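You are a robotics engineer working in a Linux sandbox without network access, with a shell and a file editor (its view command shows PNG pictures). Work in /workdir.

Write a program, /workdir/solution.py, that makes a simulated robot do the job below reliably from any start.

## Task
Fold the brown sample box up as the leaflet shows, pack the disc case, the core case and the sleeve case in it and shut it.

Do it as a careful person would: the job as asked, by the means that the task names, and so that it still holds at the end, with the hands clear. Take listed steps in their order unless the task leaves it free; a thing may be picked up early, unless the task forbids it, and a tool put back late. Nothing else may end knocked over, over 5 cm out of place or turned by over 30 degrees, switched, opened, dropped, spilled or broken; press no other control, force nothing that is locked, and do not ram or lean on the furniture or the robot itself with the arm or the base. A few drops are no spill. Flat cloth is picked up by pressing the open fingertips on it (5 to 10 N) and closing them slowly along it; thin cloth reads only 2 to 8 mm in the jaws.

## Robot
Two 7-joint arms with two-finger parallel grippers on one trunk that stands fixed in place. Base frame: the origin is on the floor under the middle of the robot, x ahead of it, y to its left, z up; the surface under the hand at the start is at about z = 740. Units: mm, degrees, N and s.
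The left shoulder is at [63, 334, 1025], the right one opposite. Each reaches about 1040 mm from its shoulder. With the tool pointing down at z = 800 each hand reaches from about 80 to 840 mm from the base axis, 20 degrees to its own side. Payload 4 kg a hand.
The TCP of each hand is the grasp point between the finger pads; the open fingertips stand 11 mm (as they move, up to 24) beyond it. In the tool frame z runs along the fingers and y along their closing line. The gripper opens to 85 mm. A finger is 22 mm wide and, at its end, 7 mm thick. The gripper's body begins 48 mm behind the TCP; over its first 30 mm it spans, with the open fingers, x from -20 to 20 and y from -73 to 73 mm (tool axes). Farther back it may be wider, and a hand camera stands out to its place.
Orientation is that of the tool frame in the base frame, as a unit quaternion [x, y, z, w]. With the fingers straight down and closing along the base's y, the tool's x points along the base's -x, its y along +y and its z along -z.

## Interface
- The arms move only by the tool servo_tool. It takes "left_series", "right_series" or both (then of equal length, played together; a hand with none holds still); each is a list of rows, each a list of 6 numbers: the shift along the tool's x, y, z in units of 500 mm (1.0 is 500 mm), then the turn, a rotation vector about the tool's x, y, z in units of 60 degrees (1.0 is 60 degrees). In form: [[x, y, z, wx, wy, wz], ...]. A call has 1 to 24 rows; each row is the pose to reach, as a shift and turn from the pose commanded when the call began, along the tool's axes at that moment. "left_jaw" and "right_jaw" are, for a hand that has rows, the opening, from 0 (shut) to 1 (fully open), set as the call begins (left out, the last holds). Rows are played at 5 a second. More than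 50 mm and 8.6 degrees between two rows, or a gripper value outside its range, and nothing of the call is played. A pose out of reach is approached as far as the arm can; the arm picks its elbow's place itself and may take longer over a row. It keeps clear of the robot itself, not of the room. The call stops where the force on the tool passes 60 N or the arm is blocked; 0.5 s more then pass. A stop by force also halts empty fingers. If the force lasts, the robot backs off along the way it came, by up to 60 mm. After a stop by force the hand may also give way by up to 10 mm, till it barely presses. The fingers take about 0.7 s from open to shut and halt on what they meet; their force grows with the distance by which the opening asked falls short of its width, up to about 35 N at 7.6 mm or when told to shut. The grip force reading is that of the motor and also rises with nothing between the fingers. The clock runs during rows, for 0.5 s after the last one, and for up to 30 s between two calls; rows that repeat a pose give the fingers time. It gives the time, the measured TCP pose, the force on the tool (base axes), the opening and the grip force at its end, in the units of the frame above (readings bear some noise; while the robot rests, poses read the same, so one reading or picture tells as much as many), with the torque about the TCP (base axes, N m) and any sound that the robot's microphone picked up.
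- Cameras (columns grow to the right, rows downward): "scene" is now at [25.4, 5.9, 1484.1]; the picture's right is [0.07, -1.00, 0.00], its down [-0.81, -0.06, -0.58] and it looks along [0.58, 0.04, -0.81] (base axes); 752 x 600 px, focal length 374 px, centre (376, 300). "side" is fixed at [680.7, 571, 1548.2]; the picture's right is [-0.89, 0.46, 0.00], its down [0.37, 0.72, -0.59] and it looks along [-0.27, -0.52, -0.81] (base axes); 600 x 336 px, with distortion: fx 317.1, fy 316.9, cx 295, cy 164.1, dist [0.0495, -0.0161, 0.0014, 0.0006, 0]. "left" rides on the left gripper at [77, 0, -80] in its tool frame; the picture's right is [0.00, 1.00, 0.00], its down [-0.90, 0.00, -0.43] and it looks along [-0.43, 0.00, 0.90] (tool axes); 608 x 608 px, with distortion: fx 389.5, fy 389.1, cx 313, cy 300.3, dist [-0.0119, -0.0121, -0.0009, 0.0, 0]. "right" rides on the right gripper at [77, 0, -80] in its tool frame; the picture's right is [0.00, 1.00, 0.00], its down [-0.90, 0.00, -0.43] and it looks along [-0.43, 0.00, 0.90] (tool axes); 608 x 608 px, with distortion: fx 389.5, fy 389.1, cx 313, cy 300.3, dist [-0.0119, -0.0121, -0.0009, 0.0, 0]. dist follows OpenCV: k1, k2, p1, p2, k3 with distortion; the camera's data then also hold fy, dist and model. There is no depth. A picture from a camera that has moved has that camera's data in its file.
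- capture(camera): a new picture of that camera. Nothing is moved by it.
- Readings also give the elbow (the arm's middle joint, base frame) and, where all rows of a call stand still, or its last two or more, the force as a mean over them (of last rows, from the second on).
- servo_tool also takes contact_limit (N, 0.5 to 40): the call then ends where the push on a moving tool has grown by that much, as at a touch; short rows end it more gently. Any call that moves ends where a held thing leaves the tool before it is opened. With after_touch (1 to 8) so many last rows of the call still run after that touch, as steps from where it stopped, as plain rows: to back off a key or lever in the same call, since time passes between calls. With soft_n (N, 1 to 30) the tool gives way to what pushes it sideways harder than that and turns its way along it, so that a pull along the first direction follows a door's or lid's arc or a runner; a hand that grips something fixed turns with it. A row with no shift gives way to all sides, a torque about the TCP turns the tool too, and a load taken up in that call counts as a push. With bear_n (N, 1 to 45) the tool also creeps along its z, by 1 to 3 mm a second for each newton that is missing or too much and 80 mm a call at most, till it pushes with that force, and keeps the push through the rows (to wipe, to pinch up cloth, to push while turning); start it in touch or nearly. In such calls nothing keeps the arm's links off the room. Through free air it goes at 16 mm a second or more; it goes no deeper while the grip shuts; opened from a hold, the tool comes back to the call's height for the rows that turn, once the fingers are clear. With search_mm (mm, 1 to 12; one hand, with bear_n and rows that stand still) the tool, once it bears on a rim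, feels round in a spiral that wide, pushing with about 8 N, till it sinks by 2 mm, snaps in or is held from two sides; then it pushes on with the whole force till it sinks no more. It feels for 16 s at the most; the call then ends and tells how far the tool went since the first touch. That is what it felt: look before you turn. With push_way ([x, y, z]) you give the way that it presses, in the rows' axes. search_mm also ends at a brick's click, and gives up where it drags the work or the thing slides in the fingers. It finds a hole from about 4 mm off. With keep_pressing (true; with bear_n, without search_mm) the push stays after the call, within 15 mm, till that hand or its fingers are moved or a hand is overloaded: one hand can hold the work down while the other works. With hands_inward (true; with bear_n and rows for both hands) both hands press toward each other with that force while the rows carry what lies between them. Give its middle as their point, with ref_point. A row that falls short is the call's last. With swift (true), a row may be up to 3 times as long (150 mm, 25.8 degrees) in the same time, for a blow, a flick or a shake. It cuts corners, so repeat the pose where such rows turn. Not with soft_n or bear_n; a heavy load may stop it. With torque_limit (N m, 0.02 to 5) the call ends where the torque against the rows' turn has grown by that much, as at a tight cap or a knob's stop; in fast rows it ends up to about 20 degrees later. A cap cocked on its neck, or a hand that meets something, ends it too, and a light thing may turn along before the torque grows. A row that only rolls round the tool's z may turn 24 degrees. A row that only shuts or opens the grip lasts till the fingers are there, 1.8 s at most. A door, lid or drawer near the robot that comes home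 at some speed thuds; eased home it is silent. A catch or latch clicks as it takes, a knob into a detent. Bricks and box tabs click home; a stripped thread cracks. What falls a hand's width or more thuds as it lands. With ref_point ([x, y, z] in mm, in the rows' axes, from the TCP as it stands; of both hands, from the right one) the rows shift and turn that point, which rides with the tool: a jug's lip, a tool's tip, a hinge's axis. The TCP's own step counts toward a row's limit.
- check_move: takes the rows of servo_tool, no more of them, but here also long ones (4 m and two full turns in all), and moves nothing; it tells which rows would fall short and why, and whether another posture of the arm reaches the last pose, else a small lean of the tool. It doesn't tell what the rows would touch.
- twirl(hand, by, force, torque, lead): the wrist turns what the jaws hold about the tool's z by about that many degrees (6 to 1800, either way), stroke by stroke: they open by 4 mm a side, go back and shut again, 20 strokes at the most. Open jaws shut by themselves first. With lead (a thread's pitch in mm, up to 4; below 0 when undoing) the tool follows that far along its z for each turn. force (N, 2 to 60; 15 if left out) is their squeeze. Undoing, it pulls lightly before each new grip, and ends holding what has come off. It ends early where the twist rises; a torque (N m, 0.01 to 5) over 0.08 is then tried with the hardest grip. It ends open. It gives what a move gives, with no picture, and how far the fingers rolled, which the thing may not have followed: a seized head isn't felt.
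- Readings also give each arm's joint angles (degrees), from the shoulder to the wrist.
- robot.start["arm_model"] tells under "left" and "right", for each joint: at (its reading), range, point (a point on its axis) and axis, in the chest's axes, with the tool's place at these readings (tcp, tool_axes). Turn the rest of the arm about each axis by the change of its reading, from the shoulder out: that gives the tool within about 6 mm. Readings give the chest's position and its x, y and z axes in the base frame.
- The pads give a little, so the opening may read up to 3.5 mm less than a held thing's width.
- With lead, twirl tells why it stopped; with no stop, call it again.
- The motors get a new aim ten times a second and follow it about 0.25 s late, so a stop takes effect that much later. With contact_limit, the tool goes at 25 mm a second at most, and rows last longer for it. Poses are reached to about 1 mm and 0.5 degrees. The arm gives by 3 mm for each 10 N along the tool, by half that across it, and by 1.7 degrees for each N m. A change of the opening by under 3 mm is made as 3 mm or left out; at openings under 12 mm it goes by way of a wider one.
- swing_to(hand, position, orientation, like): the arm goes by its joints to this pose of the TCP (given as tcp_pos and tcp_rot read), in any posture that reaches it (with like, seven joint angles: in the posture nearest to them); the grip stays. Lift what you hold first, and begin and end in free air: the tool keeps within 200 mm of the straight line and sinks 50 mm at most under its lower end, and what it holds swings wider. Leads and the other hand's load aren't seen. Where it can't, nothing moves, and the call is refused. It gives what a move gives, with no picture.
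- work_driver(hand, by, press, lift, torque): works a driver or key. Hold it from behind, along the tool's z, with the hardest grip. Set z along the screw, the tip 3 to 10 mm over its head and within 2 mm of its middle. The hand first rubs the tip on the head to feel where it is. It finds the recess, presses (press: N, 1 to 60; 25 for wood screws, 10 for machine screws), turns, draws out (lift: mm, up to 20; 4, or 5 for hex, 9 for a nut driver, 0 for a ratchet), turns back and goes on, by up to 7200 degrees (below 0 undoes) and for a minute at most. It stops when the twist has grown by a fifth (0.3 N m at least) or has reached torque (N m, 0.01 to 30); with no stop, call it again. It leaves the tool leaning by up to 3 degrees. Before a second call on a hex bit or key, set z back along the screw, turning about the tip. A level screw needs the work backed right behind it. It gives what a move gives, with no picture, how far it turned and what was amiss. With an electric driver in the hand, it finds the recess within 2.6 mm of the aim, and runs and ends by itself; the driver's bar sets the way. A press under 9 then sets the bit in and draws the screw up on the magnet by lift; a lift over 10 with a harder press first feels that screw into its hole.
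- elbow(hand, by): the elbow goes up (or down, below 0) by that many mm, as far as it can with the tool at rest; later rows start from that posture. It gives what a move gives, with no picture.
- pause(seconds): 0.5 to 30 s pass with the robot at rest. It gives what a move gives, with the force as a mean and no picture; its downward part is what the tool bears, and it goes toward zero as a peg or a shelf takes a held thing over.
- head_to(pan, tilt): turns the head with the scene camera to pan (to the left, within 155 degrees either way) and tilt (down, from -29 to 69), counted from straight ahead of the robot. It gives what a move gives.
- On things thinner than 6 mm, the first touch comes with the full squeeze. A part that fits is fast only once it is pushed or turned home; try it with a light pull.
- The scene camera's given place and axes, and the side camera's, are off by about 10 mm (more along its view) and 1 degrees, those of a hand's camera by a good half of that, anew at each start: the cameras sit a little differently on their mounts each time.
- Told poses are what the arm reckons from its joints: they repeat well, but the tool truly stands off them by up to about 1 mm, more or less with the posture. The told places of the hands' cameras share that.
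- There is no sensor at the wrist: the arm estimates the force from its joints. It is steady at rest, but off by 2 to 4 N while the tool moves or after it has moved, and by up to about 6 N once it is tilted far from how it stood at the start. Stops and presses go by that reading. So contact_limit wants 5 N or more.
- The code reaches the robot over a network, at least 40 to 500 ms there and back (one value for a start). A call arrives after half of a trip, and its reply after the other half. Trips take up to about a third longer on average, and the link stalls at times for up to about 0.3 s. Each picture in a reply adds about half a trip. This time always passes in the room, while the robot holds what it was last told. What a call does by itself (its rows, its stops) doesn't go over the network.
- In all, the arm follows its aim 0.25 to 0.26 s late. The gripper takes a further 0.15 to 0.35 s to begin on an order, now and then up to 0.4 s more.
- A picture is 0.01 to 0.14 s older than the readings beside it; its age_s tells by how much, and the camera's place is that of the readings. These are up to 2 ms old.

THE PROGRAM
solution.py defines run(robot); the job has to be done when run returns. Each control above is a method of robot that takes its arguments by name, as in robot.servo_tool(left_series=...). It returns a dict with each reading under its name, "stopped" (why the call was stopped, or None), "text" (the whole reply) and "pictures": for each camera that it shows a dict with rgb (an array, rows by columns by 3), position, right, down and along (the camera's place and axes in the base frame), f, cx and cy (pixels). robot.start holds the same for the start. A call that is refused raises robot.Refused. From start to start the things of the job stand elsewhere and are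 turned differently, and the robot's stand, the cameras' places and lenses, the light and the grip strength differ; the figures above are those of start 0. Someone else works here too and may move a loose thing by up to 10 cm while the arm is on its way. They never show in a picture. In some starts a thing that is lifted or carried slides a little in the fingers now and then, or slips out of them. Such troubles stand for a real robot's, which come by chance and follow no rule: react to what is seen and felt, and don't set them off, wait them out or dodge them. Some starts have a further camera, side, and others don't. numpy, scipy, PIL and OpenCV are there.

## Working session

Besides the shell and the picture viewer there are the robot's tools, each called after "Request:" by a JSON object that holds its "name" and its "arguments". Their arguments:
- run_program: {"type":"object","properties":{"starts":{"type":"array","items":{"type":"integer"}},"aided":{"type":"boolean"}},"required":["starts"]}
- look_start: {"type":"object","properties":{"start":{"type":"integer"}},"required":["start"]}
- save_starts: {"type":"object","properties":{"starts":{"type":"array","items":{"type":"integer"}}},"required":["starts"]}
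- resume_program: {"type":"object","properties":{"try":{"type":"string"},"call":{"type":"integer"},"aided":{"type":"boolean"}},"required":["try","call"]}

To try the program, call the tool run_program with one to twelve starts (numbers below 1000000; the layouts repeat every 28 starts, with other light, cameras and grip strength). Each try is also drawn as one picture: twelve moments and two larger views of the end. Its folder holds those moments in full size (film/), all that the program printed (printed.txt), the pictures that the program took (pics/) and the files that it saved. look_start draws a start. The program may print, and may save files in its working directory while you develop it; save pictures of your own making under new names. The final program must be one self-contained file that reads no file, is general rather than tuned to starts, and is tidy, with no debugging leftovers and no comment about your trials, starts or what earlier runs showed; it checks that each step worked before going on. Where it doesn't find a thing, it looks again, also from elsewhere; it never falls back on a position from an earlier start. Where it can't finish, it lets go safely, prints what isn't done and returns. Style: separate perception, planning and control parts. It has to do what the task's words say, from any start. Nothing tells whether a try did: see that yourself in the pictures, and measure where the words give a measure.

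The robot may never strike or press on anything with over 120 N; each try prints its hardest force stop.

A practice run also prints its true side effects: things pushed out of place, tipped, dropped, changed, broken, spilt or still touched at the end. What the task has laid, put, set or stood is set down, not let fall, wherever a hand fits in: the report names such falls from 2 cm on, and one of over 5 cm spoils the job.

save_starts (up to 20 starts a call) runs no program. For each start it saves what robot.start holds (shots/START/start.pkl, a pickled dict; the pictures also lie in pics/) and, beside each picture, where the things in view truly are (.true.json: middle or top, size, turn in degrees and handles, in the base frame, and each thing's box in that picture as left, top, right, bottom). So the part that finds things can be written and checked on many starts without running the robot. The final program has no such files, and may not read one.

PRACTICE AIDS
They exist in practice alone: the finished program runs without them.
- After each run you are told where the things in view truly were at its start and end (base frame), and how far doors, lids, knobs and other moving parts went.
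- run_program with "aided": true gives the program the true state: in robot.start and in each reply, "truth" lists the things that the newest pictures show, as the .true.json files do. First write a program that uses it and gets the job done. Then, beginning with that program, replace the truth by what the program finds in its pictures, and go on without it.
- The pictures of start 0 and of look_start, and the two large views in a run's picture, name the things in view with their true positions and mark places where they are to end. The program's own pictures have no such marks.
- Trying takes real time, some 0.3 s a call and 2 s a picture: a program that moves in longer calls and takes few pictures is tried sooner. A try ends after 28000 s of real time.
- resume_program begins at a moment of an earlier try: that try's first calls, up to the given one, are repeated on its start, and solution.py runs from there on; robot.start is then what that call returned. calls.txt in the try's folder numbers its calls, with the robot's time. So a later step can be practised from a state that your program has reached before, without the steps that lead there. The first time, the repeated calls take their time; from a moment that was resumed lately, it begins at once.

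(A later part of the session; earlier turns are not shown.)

View /tmp/m0.png

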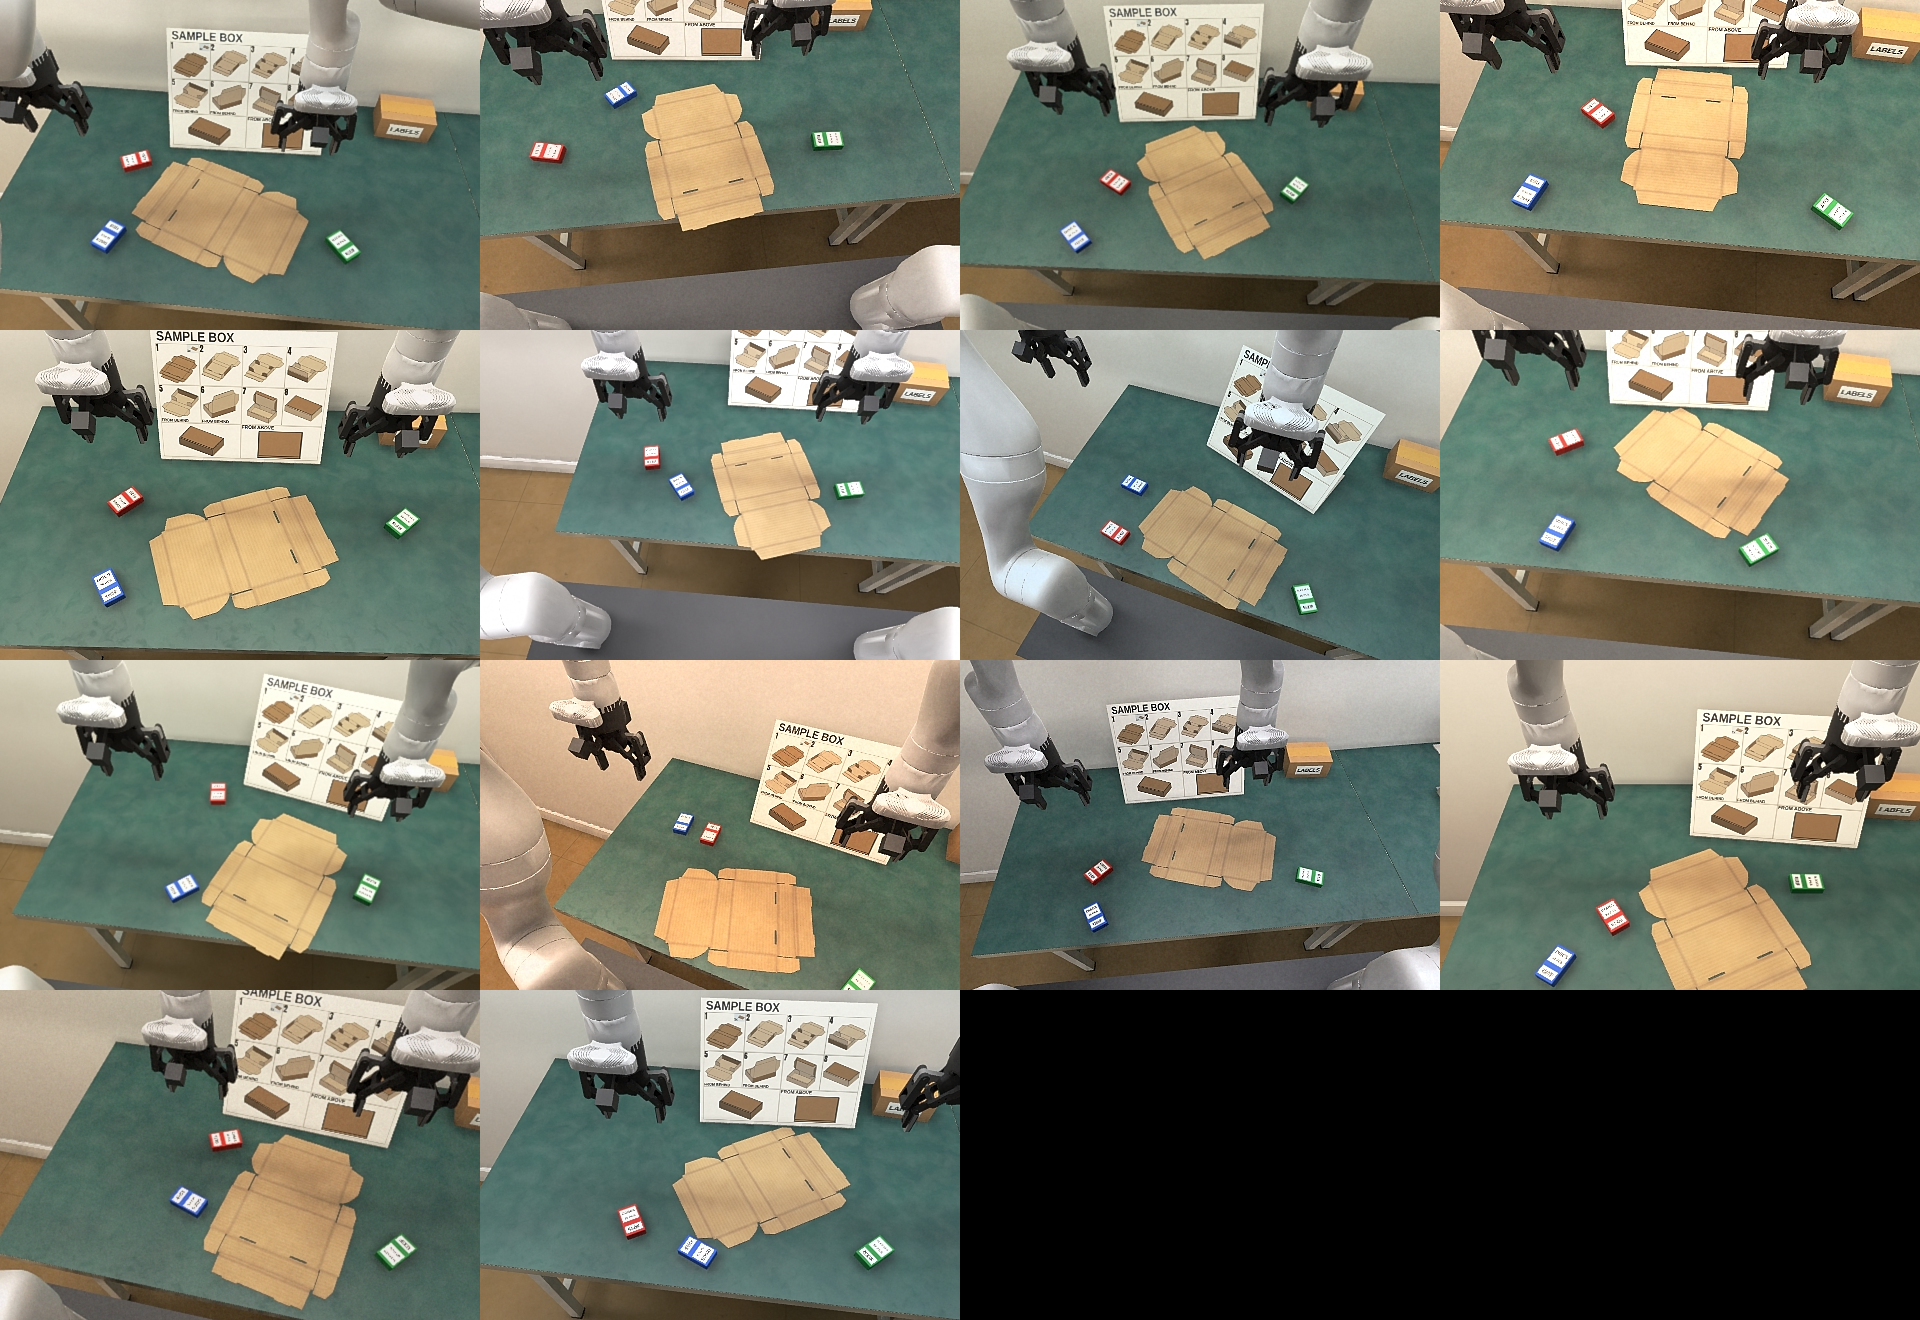

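View /tmp/m1.png

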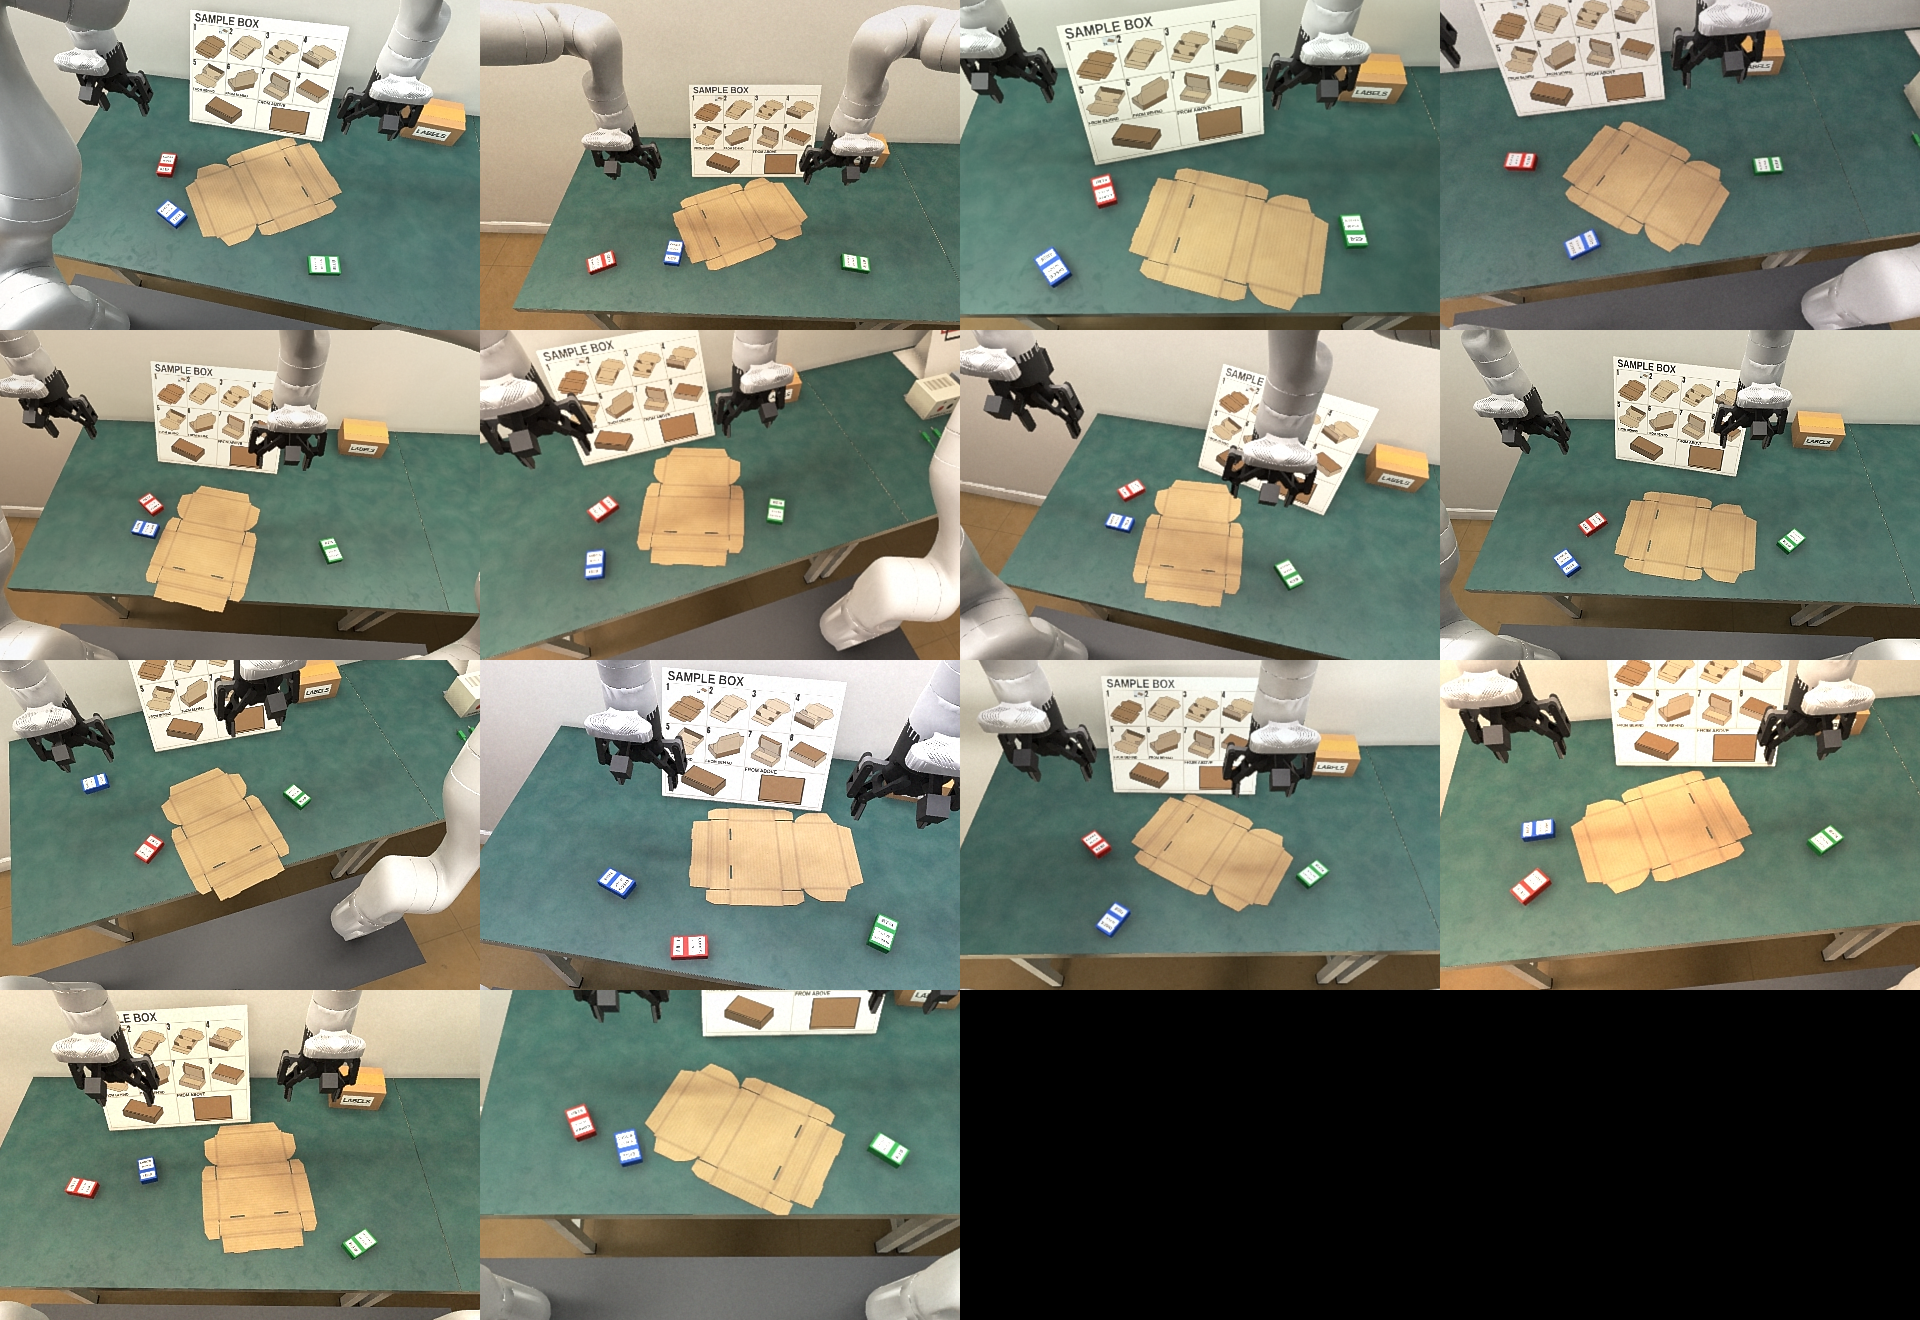

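```bash
cd /workdir; python3 -c "import mujoco; print(mujoco.__version__)"; cat > /tmp/geo.py <<'E'
import json,glob,pickle,numpy as np,collections
acc=collections.defaultdict(lambda:collections.defaultdict(list))
for s in range(28):
    th={}
    for f in glob.glob(f'shots/{s}/pics/*.true.json'):
        for t in json.load(open(f))['things']: th[t['name']]=t
    b=th['brown sample box']; a=np.radians(b['yaw']); R=np.array([[np.cos(a),-np.sin(a),0],[np.sin(a),np.cos(a),0],[0,0,1]]); c=np.array(b['centre'])
    if 'leaflet' in th: print(th['leaflet'])
    for n,t in th.items():
        if 'brown' in n:
            for k in ('centre','pivot','top'):
                if k in t: acc[n][k].append(R.T@(np.array(t[k])-c))
            if 'handles' in t: acc[n]['h'].append(R.T@(np.array(t['handles'][0])-c))
            if 'axis' in t: acc[n]['axis'].append(R.T@np.array(t['axis']))
            if 'shut_open' in t: acc[n]['so'].append(t['shut_open'])
for n,d in sorted(acc.items()):
    print(n,len(list(d.values())[0]),{k:np.round(np.mean(v,0),1).tolist() for k,v in d.items()})
E
python3 /tmp/geo.py
```

```text
3.10.0
{'name': 'leaflet', 'centre': [776.0, -3.0, 873.0], 'size': [420.0, 193.0, 265.0], 'yaw': -92.0, 'tilt': 0, 'foot_top_z': [740.0, 1005.0], 'box': [-8, 394, 152, 528]}
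{'name': 'leaflet', 'centre': [768.0, -230.0, 873.0], 'size': [420.0, 193.0, 265.0], 'yaw': -96.0, 'tilt': 0, 'foot_top_z': [740.0, 1005.0], 'box': [-8, 365, 141, 619]}
{'name': 'leaflet', 'centre': [693.0, 65.0, 873.0], 'size': [420.0, 193.0, 265.0], 'yaw': -77.0, 'tilt': 0, 'foot_top_z': [740.0, 1005.0], 'box': [-9, 237, 284, 621]}
brown sample box 28 {'centre': [0.0, 0.0, 0.0]}
brown sample box back wall 26 {'centre': [0.1, 82.3, 0.0], 'pivot': [0.1, 61.7, 0.0], 'axis': [1.0, 0.0, 0.0], 'so': [90.0, 0.0]}
brown sample box front wall 23 {'centre': [0.2, -82.3, 0.0], 'pivot': [0.3, -61.8, 0.0], 'axis': [-1.0, -0.0, 0.0], 'so': [90.0, 0.0]}
brown sample box inner wall 17 {'centre': [0.2, -129.7, 0.0], 'pivot': [0.2, -109.5, 0.0], 'h': [0.4, -141.8, 0.0], 'axis': [-1.0, -0.0, 0.0], 'so': [90.0, 0.0]}
brown sample box inside 28 {'top': [0.1, 1.6, 2.0]}
brown sample box left back ear 21 {'centre': [-121.9, 81.5, 0.0], 'pivot': [-122.7, 58.1, 0.0], 'h': [-113.4, 98.7, 0.0], 'axis': [1.0, 0.0, 0.0], 'so': [90.0, 0.0]}
brown sample box left front ear 17 {'centre': [-121.7, -84.1, 0.0], 'pivot': [-122.6, -58.3, 0.0], 'h': [-113.4, -103.6, 0.0], 'axis': [-1.0, -0.0, 0.0], 'so': [90.0, 0.0]}
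brown sample box left lid wing 19 {'centre': [-112.1, 161.8, 0.0], 'pivot': [-97.0, 159.3, 0.0], 'h': [-122.1, 170.9, 0.0], 'axis': [-0.0, 1.0, 0.0], 'so': [90.0, 0.0]}
brown sample box left side 24 {'centre': [-122.1, -0.2, 0.0], 'pivot': [-101.5, -0.1, 0.0], 'axis': [-0.0, 1.0, 0.0], 'so': [90.0, 0.0]}
brown sample box lid 27 {'centre': [-0.1, 159.2, 0.0], 'pivot': [-0.0, 102.5, 0.0], 'axis': [1.0, 0.0, 0.0], 'so': [90.0, 0.0]}
brown sample box lid flap 25 {'centre': [-0.1, 231.9, 0.0], 'pivot': [-0.0, 215.6, 0.0], 'h': [-0.1, 240.4, 0.0], 'axis': [1.0, 0.0, 0.0], 'so': [90.0, 0.0]}
brown sample box right back ear 21 {'centre': [121.8, 81.7, 0.0], 'pivot': [122.8, 58.2, 0.0], 'h': [117.7, 98.8, 0.0], 'axis': [1.0, 0.0, 0.0], 'so': [90.0, 0.0]}
brown sample box right front ear 23 {'centre': [122.3, -83.6, 0.0], 'pivot': [122.9, -58.1, 0.0], 'h': [118.0, -103.4, 0.0], 'axis': [-1.0, -0.0, 0.0], 'so': [90.0, 0.0]}
brown sample box right lid wing 23 {'centre': [111.9, 161.8, 0.0], 'pivot': [96.9, 159.4, 0.0], 'h': [121.9, 170.9, 0.0], 'axis': [0.0, -1.0, 0.0], 'so': [90.0, 0.0]}
brown sample box right side 19 {'centre': [122.4, 0.2, 0.0], 'pivot': [101.6, 0.1, 0.0], 'axis': [0.0, -1.0, 0.0], 'so': [90.0, 0.0]}
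brown sample box wall top 20 {'centre': [0.2, -106.2, 0.0], 'pivot': [0.4, -102.7, 0.0], 'axis': [-1.0, -0.0, 0.0], 'so': [90.0, 0.0]}
```

```bash
mkdir -p /workdir/dev; cd /workdir; cat > dev/lib0.py <<'E'
import numpy as np, cv2, json, pickle
from scipy.spatial.transform import Rotation as Rot, Slerp
def unit(v):
    v=np.asarray(v,float); return v/np.linalg.norm(v)
def frame(z,x):
    z=unit(z); x=np.asarray(x,float); x=unit(x-z*(x@z)); return np.column_stack([x,np.cross(z,x),z])
class Bot:
    def __init__(s,robot):
        s.r=robot; s.last=robot.start
    def pose(s,h):
        return np.array(s.last[h+'_tcp_pos']),Rot.from_quat(s.last[h+'_tcp_rot']).as_matrix()
    def go(s,h,p,R,jaw=None,step=40,ang=8,**kw):
        p0,R0=s.pose(h); p=np.array(p,float)
        rv=Rot.from_matrix(R0.T@R).as_rotvec(degrees=True); d=R0.T@(p-p0)
        n=int(max(1,np.ceil(np.linalg.norm(d)/step),np.ceil(np.linalg.norm(rv)/ang)))
        if n>24:
            s.go(h,(p0+p)/2,R0@Rot.from_rotvec(rv/2,degrees=True).as_matrix(),jaw,step,ang,**kw); return s.go(h,p,R,jaw,step,ang,**kw)
        rows=[list(d*(i+1)/n/500)+list(rv*(i+1)/n/60) for i in range(n)]
        a={h+'_series':rows}
        if jaw is not None: a[h+'_jaw']=jaw
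        s.last=s.r.servo_tool(**a,**kw); return s.last
E
cat > dev/e1.py <<'E'
def run(robot):
    b=Bot(robot)
    print([m for m in dir(robot) if not m.startswith('_')])
    # leaflet
    r=b.go('right',[520,-150,1050],frame([0,0,-1],[-1,0,0]))
    print(r['text']); print(r.keys(), r['pictures'].keys())
    for p in ([620,40,1050],[690,110,1040],[690,-40,1040]):
        r=b.go('right',p,frame([.5,0,-1],[-1,0,0]))
        r=robot.capture(camera='right'); 
    print(r['text']); print(r.keys())
    r=b.go('right',[540,-150,1050],frame([0,0,-1],[-1,0,0]))
    r=b.go('right',[480,0,900],frame([-.43,0,-.9],[-1,0,0]))
    robot.capture(camera='right')
    r=b.go('right',[450,150,900],frame([-.43,0,-.9],[-1,0,0]))
    robot.capture(camera='right')
E
cat dev/lib0.py dev/e1.py > solution.py; python3 - <<'E'
import json,glob
for s in range(28):
    for f in glob.glob(f'/workdir/shots/{s}/pics/*.true.json'):
        for t in json.load(open(f))['things']:
            if t['name']=='leaflet':print(s,t)
E
```

```text
9 {'name': 'leaflet', 'centre': [776.0, -3.0, 873.0], 'size': [420.0, 193.0, 265.0], 'yaw': -92.0, 'tilt': 0, 'foot_top_z': [740.0, 1005.0], 'box': [339, 60, 518, 254]}
9 {'name': 'leaflet', 'centre': [776.0, -3.0, 873.0], 'size': [420.0, 193.0, 265.0], 'yaw': -92.0, 'tilt': 0, 'foot_top_z': [740.0, 1005.0], 'box': [406, 149, 558, 295]}
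9 {'name': 'leaflet', 'centre': [776.0, -3.0, 873.0], 'size': [420.0, 193.0, 265.0], 'yaw': -92.0, 'tilt': 0, 'foot_top_z': [740.0, 1005.0], 'box': [162, 400, 595, 619]}
9 {'name': 'leaflet', 'centre': [776.0, -3.0, 873.0], 'size': [420.0, 193.0, 265.0], 'yaw': -92.0, 'tilt': 0, 'foot_top_z': [740.0, 1005.0], 'box': [-8, 394, 152, 528]}
11 {'name': 'leaflet', 'centre': [768.0, -230.0, 873.0], 'size': [420.0, 193.0, 265.0], 'yaw': -96.0, 'tilt': 0, 'foot_top_z': [740.0, 1005.0], 'box': [367, 92, 519, 271]}
11 {'name': 'leaflet', 'centre': [768.0, -230.0, 873.0], 'size': [420.0, 193.0, 265.0], 'yaw': -96.0, 'tilt': 0, 'foot_top_z': [740.0, 1005.0], 'box': [386, 139, 575, 279]}
11 {'name': 'leaflet', 'centre': [768.0, -230.0, 873.0], 'size': [420.0, 193.0, 265.0], 'yaw': -96.0, 'tilt': 0, 'foot_top_z': [740.0, 1005.0], 'box': [114, 328, 503, 612]}
11 {'name': 'leaflet', 'centre': [768.0, -230.0, 873.0], 'size': [420.0, 193.0, 265.0], 'yaw': -96.0, 'tilt': 0, 'foot_top_z': [740.0, 1005.0], 'box': [-8, 365, 141, 619]}
16 {'name': 'leaflet', 'centre': [693.0, 65.0, 873.0], 'size': [420.0, 193.0, 265.0], 'yaw': -77.0, 'tilt': 0, 'foot_top_z': [740.0, 1005.0], 'box': [124, 89, 215, 280]}
16 {'name': 'leaflet', 'centre': [693.0, 65.0, 873.0], 'size': [420.0, 193.0, 265.0], 'yaw': -77.0, 'tilt': 0, 'foot_top_z': [740.0, 1005.0], 'box': [232, 87, 440, 255]}
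16 {'name': 'leaflet', 'centre': [693.0, 65.0, 873.0], 'size': [420.0, 193.0, 265.0], 'yaw': -77.0, 'tilt': 0, 'foot_top_z': [740.0, 1005.0], 'box': [342, 298, 635, 621]}
16 {'name': 'leaflet', 'centre': [693.0, 65.0, 873.0], 'size': [420.0, 193.0, 265.0], 'yaw': -77.0, 'tilt': 0, 'foot_top_z': [740.0, 1005.0], 'box': [-9, 237, 284, 621]}
```

Request:
{"name": "look_start", "arguments": {"start": 16}}

```text
time: 0.0
left_tcp_pos: [538.1, 321.7, 975.9]
left_tcp_rot: [0.0, 1.0, 0.0, 0.0]
left_contact_force: [0.0, 0.0, 0.0]
left_torque: [0.0, 0.0, 0.0]
left_opening: 85.1
left_gripper_force: 0.1
left_joint angles: [29.4, 30.7, 45.6, 86.7, -22.6, 72.1, -160.8]
left_elbow: [254.1, 229.0, 1384.0]
right_tcp_pos: [511.2, -184.6, 985.0]
right_tcp_rot: [0.0, 1.0, 0.0, 0.001]
right_contact_force: [0.0, 0.0, 0.0]
right_torque: [0.0, 0.0, 0.0]
right_opening: 85.1
right_gripper_force: 0.1
right_joint angles: [-11.0, 33.0, -47.7, 84.3, 24.9, 73.6, 140.9]
right_elbow: [280.0, -380.1, 1379.9]
chest position: [-0.1, -0.1, 1025.0]
chest axes: [[1.0, 0.0004, 0.0], [-0.0004, 1.0, 0.0], [0.0, 0.0, 1.0]]
head pan, tilt: [-0.6, 60.4]
pictures: runs/003_start16/pics/000_scene.png, runs/003_start16/pics/000_right.png, runs/003_start16/pics/000_left.png, runs/003_start16/pics/000_side.png
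```

```bash
cd /workdir; cat > dev/e1.py <<'E'
def lookpose(target,along,dist,xhint):
    along=unit(along); C=frame(along,xhint)  # camera-like frame: z along, x = up in picture
    a=np.arcsin(.4307)
    R=C@Rot.from_rotvec([0,a,0]).as_matrix()
    cam=np.array(target)-along*dist
    return cam-R@np.array([77,0,-80.]),R
def run(robot):
    b=Bot(robot)
    print([m for m in dir(robot) if not m.startswith('_')])
    r=b.go('left',[450,420,1050],frame([0,0,-1],[-1,0,0]))
    print(r['text']); print(r.keys(), r['pictures'].keys())
    n=np.array([-.87,-.2,.45]); u=np.array([-.225,.974,0]); v=np.cross(u,n); v=v*np.sign(v[2])
    c=np.array([665,58,873.])
    for du,dv,d in ((0,0,300),(140,70,165),(40,70,165),(-50,70,165),(-140,70,165),(140,-10,165),(40,-10,165),(-50,-10,165),(-140,-10,165)):
        p,R=lookpose(c+u*du+v*(dv-20),-n+np.array([0,0,-.2]),d,[0,0,-1])
        r=b.go('right',p,R)
        print(p,r['right_tcp_pos'],r['stopped'])
        r=robot.capture(camera='right'); 
    print(r['text']); print(r.keys())
    r=b.go('right',[420,-150,1000],frame([0,0,-1],[-1,0,0]))
    for t in ([382,-20],[350,-150],[330,60],[450,60]):
        p,R=lookpose([t[0],t[1],743],[0,0,-1],250 ,[-1,0,0])
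        r=b.go('right',p,R)
        robot.capture(camera='right')
E
cat dev/lib0.py dev/e1.py > solution.py
```

```text
(no output)
```

Request:
{"name": "run_program", "arguments": {"starts": [16], "aided": true}}

```text
start 16: the program ran to its end; ended at 29 s after 28 calls; force stops 0; side effects: none; picture: runs/004_start16/film.png
truly, at the start (base frame, mm): brown sample box middle [382.0, -20.0, 741.0], turned 164.0 degrees; disc case middle [292.0, 299.0, 750.0], turned 129.0 degrees; brown sample box inside top [381.0, -21.0, 743.0], turned 164.0 degrees; core case middle [474.0, 217.0, 750.0], turned 109.0 degrees; sleeve case middle [370.0, -326.0, 750.0], turned -88.0 degrees; brown sample box left back ear middle [477.0, -131.0, 741.0], turned to 0.0 degrees (shut 90.0, open 0.0); brown sample box left lid wing middle [446.0, -206.0, 741.0], turned to 0.0 degrees (shut 90.0, open 0.0); brown sample box left side middle [499.0, -53.0, 741.0], turned to 0.0 degrees (shut 90.0, open 0.0); brown sample box lid middle [339.0, -173.0, 741.0], turned to -0.0 degrees (shut 90.0, open 0.0); brown sample box back wall middle [359.0, -99.0, 741.0], turned to -0.0 degrees (shut 90.0, open 0.0); brown sample box lid flap middle [319.0, -243.0, 741.0], turned to 0.0 degrees (shut 90.0, open 0.0); brown sample box left front ear middle [522.0, 28.0, 741.0], turned to -0.0 degrees (shut 90.0, open 0.0); leaflet middle [693.0, 65.0, 873.0], turned -77.0 degrees; brown sample box inner wall middle [417.0, 105.0, 741.0], turned to 0.0 degrees (shut 90.0, open 0.0); brown sample box wall top middle [411.0, 82.0, 741.0], turned to -0.0 degrees (shut 90.0, open 0.0); brown sample box front wall middle [404.0, 59.0, 741.0], turned to -0.0 degrees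 (shut 90.0, open 0.0)
truly, at the end (base frame, mm): brown sample box middle [382.0, -20.0, 741.0], turned 164.0 degrees; disc case middle [292.0, 299.0, 750.0], turned 129.0 degrees; brown sample box inside top [381.0, -21.0, 743.0], turned 164.0 degrees; core case middle [474.0, 217.0, 750.0], turned 109.0 degrees; sleeve case middle [370.0, -326.0, 750.0], turned -88.0 degrees; brown sample box left front ear middle [522.0, 28.0, 741.0], turned to -0.0 degrees (shut 90.0, open 0.0); brown sample box wall top middle [411.0, 82.0, 741.0], turned to -0.0 degrees (shut 90.0, open 0.0); brown sample box inner wall middle [417.0, 105.0, 741.0], turned to 0.0 degrees (shut 90.0, open 0.0); brown sample box front wall middle [404.0, 59.0, 741.0], turned to -0.0 degrees (shut 90.0, open 0.0); brown sample box left side middle [499.0, -53.0, 741.0], turned to 0.0 degrees (shut 90.0, open 0.0); leaflet middle [693.0, 65.0, 873.0], turned -77.0 degrees; brown sample box left back ear middle [477.0, -131.0, 741.0], turned to 0.0 degrees (shut 90.0, open 0.0); brown sample box right front ear middle [287.0, 94.0, 741.0], turned to -0.0 degrees (shut 90.0, open 0.0); brown sample box back wall middle [359.0, -99.0, 741.0], turned to -0.0 degrees (shut 90.0, open 0.0); brown sample box right side middle [264.0, 13.0, 741.0], turned to 0.0 degrees (shut 90.0, open 0.0); brown sample box left lid wing middle [446.0, -206.0, 741.0], turned to 0.0 degrees (shut 90.0, open 0.0)
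truly, parts that move: brown sample box left back ear turns from 90 (shut) to 0 (open) degrees: 0 at the start, 0 to 0 on the way, 0 at the end; brown sample box left lid wing turns from 90 (shut) to 0 (open) degrees: 0 at the start, 0 to 0 on the way, 0 at the end; brown sample box left side turns from 90 (shut) to 0 (open) degrees: 0 at the start, 0 to 0 on the way, 0 at the end; brown sample box lid turns from 90 (shut) to 0 (open) degrees: -0 at the start, -0 to -0 on the way, -0 at the end; brown sample box back wall turns from 90 (shut) to 0 (open) degrees: -0 at the start, -0 to -0 on the way, -0 at the end; brown sample box lid flap turns from 90 (shut) to 0 (open) degrees: 0 at the start, 0 to 0 on the way, 0 at the end; brown sample box left front ear turns from 90 (shut) to 0 (open) degrees: -0 at the start, -0 to -0 on the way, -0 at the end; brown sample box inner wall turns from 90 (shut) to 0 (open) degrees: 0 at the start, 0 to 0 on the way, 0 at the end
['Refused', 'start']
time: 1.6
left_tcp_pos: [449.4, 419.9, 1050.2]
left_tcp_rot: [0.0, 1.0, -0.001, 0.001]
left_contact_force: [1.8, -1.3, -0.1]
left_torque: [0.07, 0.31, 0.0]
left_opening: 85.1
left_gripper_force: 0.0
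left_joint angles: [25.3, 16.1, 51.1, 92.2, -12.9, 77.7, -152.7]
left_elbow: [173.1, 285.0, 1427.9]
right_tcp_pos: [511.2, -184.5, 984.9]
right_tcp_rot: [0.0, 1.0, 0.0, 0.001]
right_contact_force: [-0.4, 0.1, 0.3]
right_torque: [-0.04, -0.05, 0.02]
right_opening: 85.1
right_gripper_force: 0.0
right_joint angles: [-11.0, 33.0, -47.7, 84.3, 24.9, 73.6, 140.9]
right_elbow: [280.0, -380.1, 1379.9]
left joints allow a turn about the tool's z of: [340.0, -70.0]
chest position: [-0.1, -0.1, 1025.0]
chest axes: [[1.0, 0.0001, 0.0], [-0.0001, 1.0, 0.0], [0.0, 0.0, 1.0]]
head pan, tilt: [-0.6, 60.4]
dict_keys(['stopped', 'text', 'time', 'left_tcp_pos', 'left_tcp_rot', 'left_contact_force', 'left_torque', 'left_opening', 'left_gripper_force', 'left_joint angles', 'left_elbow', 'right_tcp_pos', 'right_tcp_rot', 'right_contact_force', 'right_torque', 'right_opening', 'right_gripper_force', 'right_joint angles', 'right_elbow', "left joints allow a turn about the tool's z of", 'chest position', 'chest axes', 'head pan, tilt', 'truth', 'pictures']) dict_keys([])
[522.98768408  25.34366301 998.04408244] [523.2, 25.3, 998.0] None
[628.52907522 193.24182764 981.0460224 ] [628.1, 193.2, 981.6] None
[651.02907522  95.84182764 981.0460224 ] [651.1, 96.8, 980.4] None
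[671.27907522   8.18182764 981.0460224 ] [671.7, 7.5, 981.2] None
[691.52907522 -79.47817236 981.0460224 ] [691.3, -79.1, 981.6] None
[593.46507522 185.14182764 909.6556224 ] [593.1, 183.9, 909.7] None
[615.96507522  87.74182764 909.6556224 ] [615.9, 88.8, 908.7] None
[6.36215075e+02 8.18276374e-02 9.09655622e+02] [635.7, -0.0, 910.8] None
[656.46507522 -87.57817236 909.6556224 ] [656.3, -87.5, 909.3] None
taken
dict_keys(['stopped', 'text', 'taken', 'truth', 'pictures'])
```

```bash
cd /workdir; ls runs/004_start16 runs/004_start16/pics; cat runs/004_start16/calls.txt | head -8; python3 -c "
from PIL import Image
import glob
fs=sorted(glob.glob('runs/004_start16/pics/*_right.png'))
print(fs)
W=Image.new('RGB',(608*3,608*3))
for i,f in enumerate(fs[1:10]): W.paste(Image.open(f).rotate(180),((i%3)*608,(i//3)*608))
W.save('/tmp/a.png')
"
```

```text
runs/004_start16:
calls.txt
film
film.png
pics
printed.txt
solution.py

runs/004_start16/pics:
000_left.json
000_left.png
000_right.json
000_right.png
000_scene.json
000_scene.png
000_side.json
000_side.png
003_right.json
003_right.png
006_right.json
006_right.png
008_right.json
008_right.png
010_right.json
010_right.png
012_right.json
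012_right.png
015_right.json
015_right.png
018_right.json
018_right.png
020_right.json
020_right.png
022_right.json
022_right.png
026_right.json
026_right.png
028_right.json
028_right.png
031_right.json
031_right.png
033_right.json
033_right.png
1 1.6 s servo_tool
2 3.3 s servo_tool
3 3.4 s capture
4 5.1 s servo_tool
5 5.1 s capture
6 7.1 s servo_tool
7 7.2 s capture
8 8.6 s servo_tool
['runs/004_start16/pics/000_right.png', 'runs/004_start16/pics/003_right.png', 'runs/004_start16/pics/006_right.png', 'runs/004_start16/pics/008_right.png', 'runs/004_start16/pics/010_right.png', 'runs/004_start16/pics/012_right.png', 'runs/004_start16/pics/015_right.png', 'runs/004_start16/pics/018_right.png', 'runs/004_start16/pics/020_right.png', 'runs/004_start16/pics/022_right.png', 'runs/004_start16/pics/026_right.png', 'runs/004_start16/pics/028_right.png', 'runs/004_start16/pics/031_right.png', 'runs/004_start16/pics/033_right.png']
```

View /tmp/a.png

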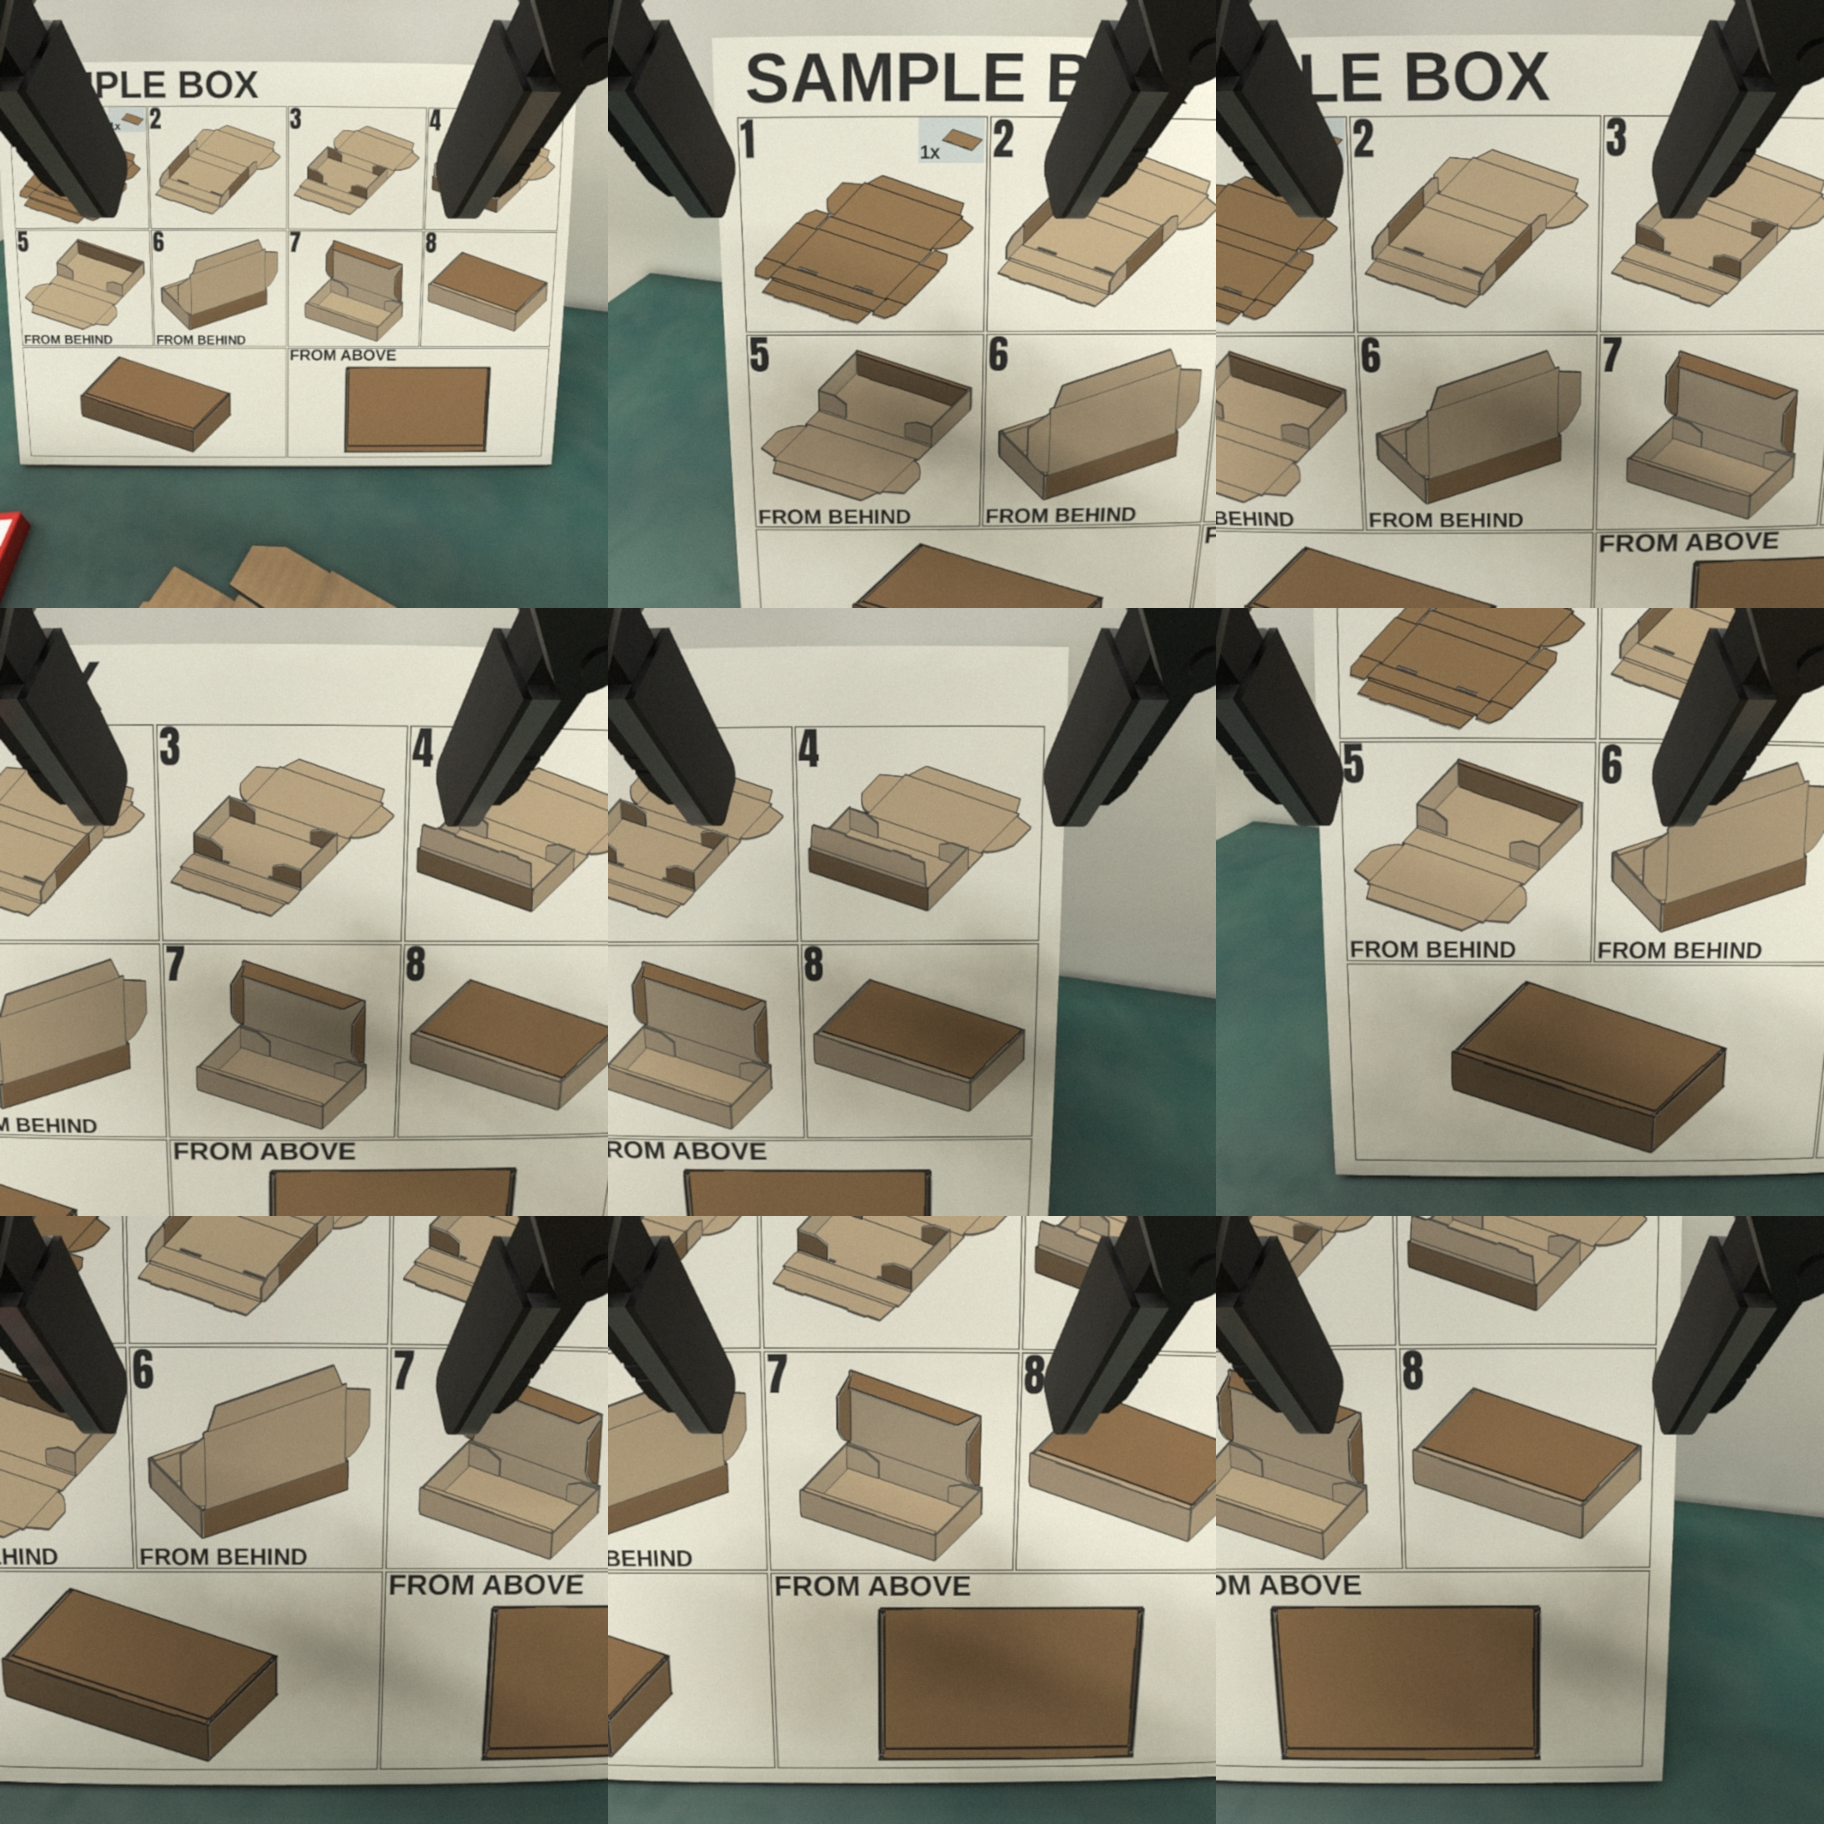

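```bash
cd /workdir; cat > dev/ortho.py <<'E'
import numpy as np, cv2, json
from PIL import Image
def load(f):
    c=json.load(open(f[:-4]+'.json')); c['rgb']=np.array(Image.open(f).convert('RGB')); return c
def project(c,P):
    d=np.asarray(P,float)-np.array(c['position'])
    z=d@np.array(c['along']); x=d@np.array(c['right'])/z; y=d@np.array(c['down'])/z
    if 'dist' in c:
        k1,k2,p1,p2,k3=c['dist']; r2=x*x+y*y; g=1+k1*r2+k2*r2*r2+k3*r2**3
        x,y=x*g+2*p1*x*y+p2*(r2+2*x*x), y*g+p1*(r2+2*y*y)+2*p2*x*y
    return np.stack([c['cx']+c['f']*x,c['cy']+c.get('fy',c['f'])*y],-1)
def ortho(c,o,yaw,x0,x1,y0,y1,s,z=743):
    a=np.radians(yaw); X,Y=np.meshgrid(np.arange(x0,x1,1/s),np.arange(y1,y0,-1/s))
    P=np.stack([o[0]+X*np.cos(a)-Y*np.sin(a),o[1]+X*np.sin(a)+Y*np.cos(a),X*0+z],-1)
    uv=project(c,P).astype(np.float32)
    return cv2.remap(c['rgb'],uv[...,0],uv[...,1],cv2.INTER_CUBIC)
E
python3 - <<'E'
import sys; sys.path.insert(0,'dev')
from ortho import *
ims=[]
for n in ('026','028','031','033'):
    c=load(f'runs/004_start16/pics/{n}_right.png'); 
    im=ortho(c,[382,-20],164,-160,160,-170,270,2)
    ims.append(im)
Image.fromarray(np.vstack([np.hstack(ims[:2]),np.hstack(ims[2:])])).save('/tmp/a.png')
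E
```

```text
(no output)
```

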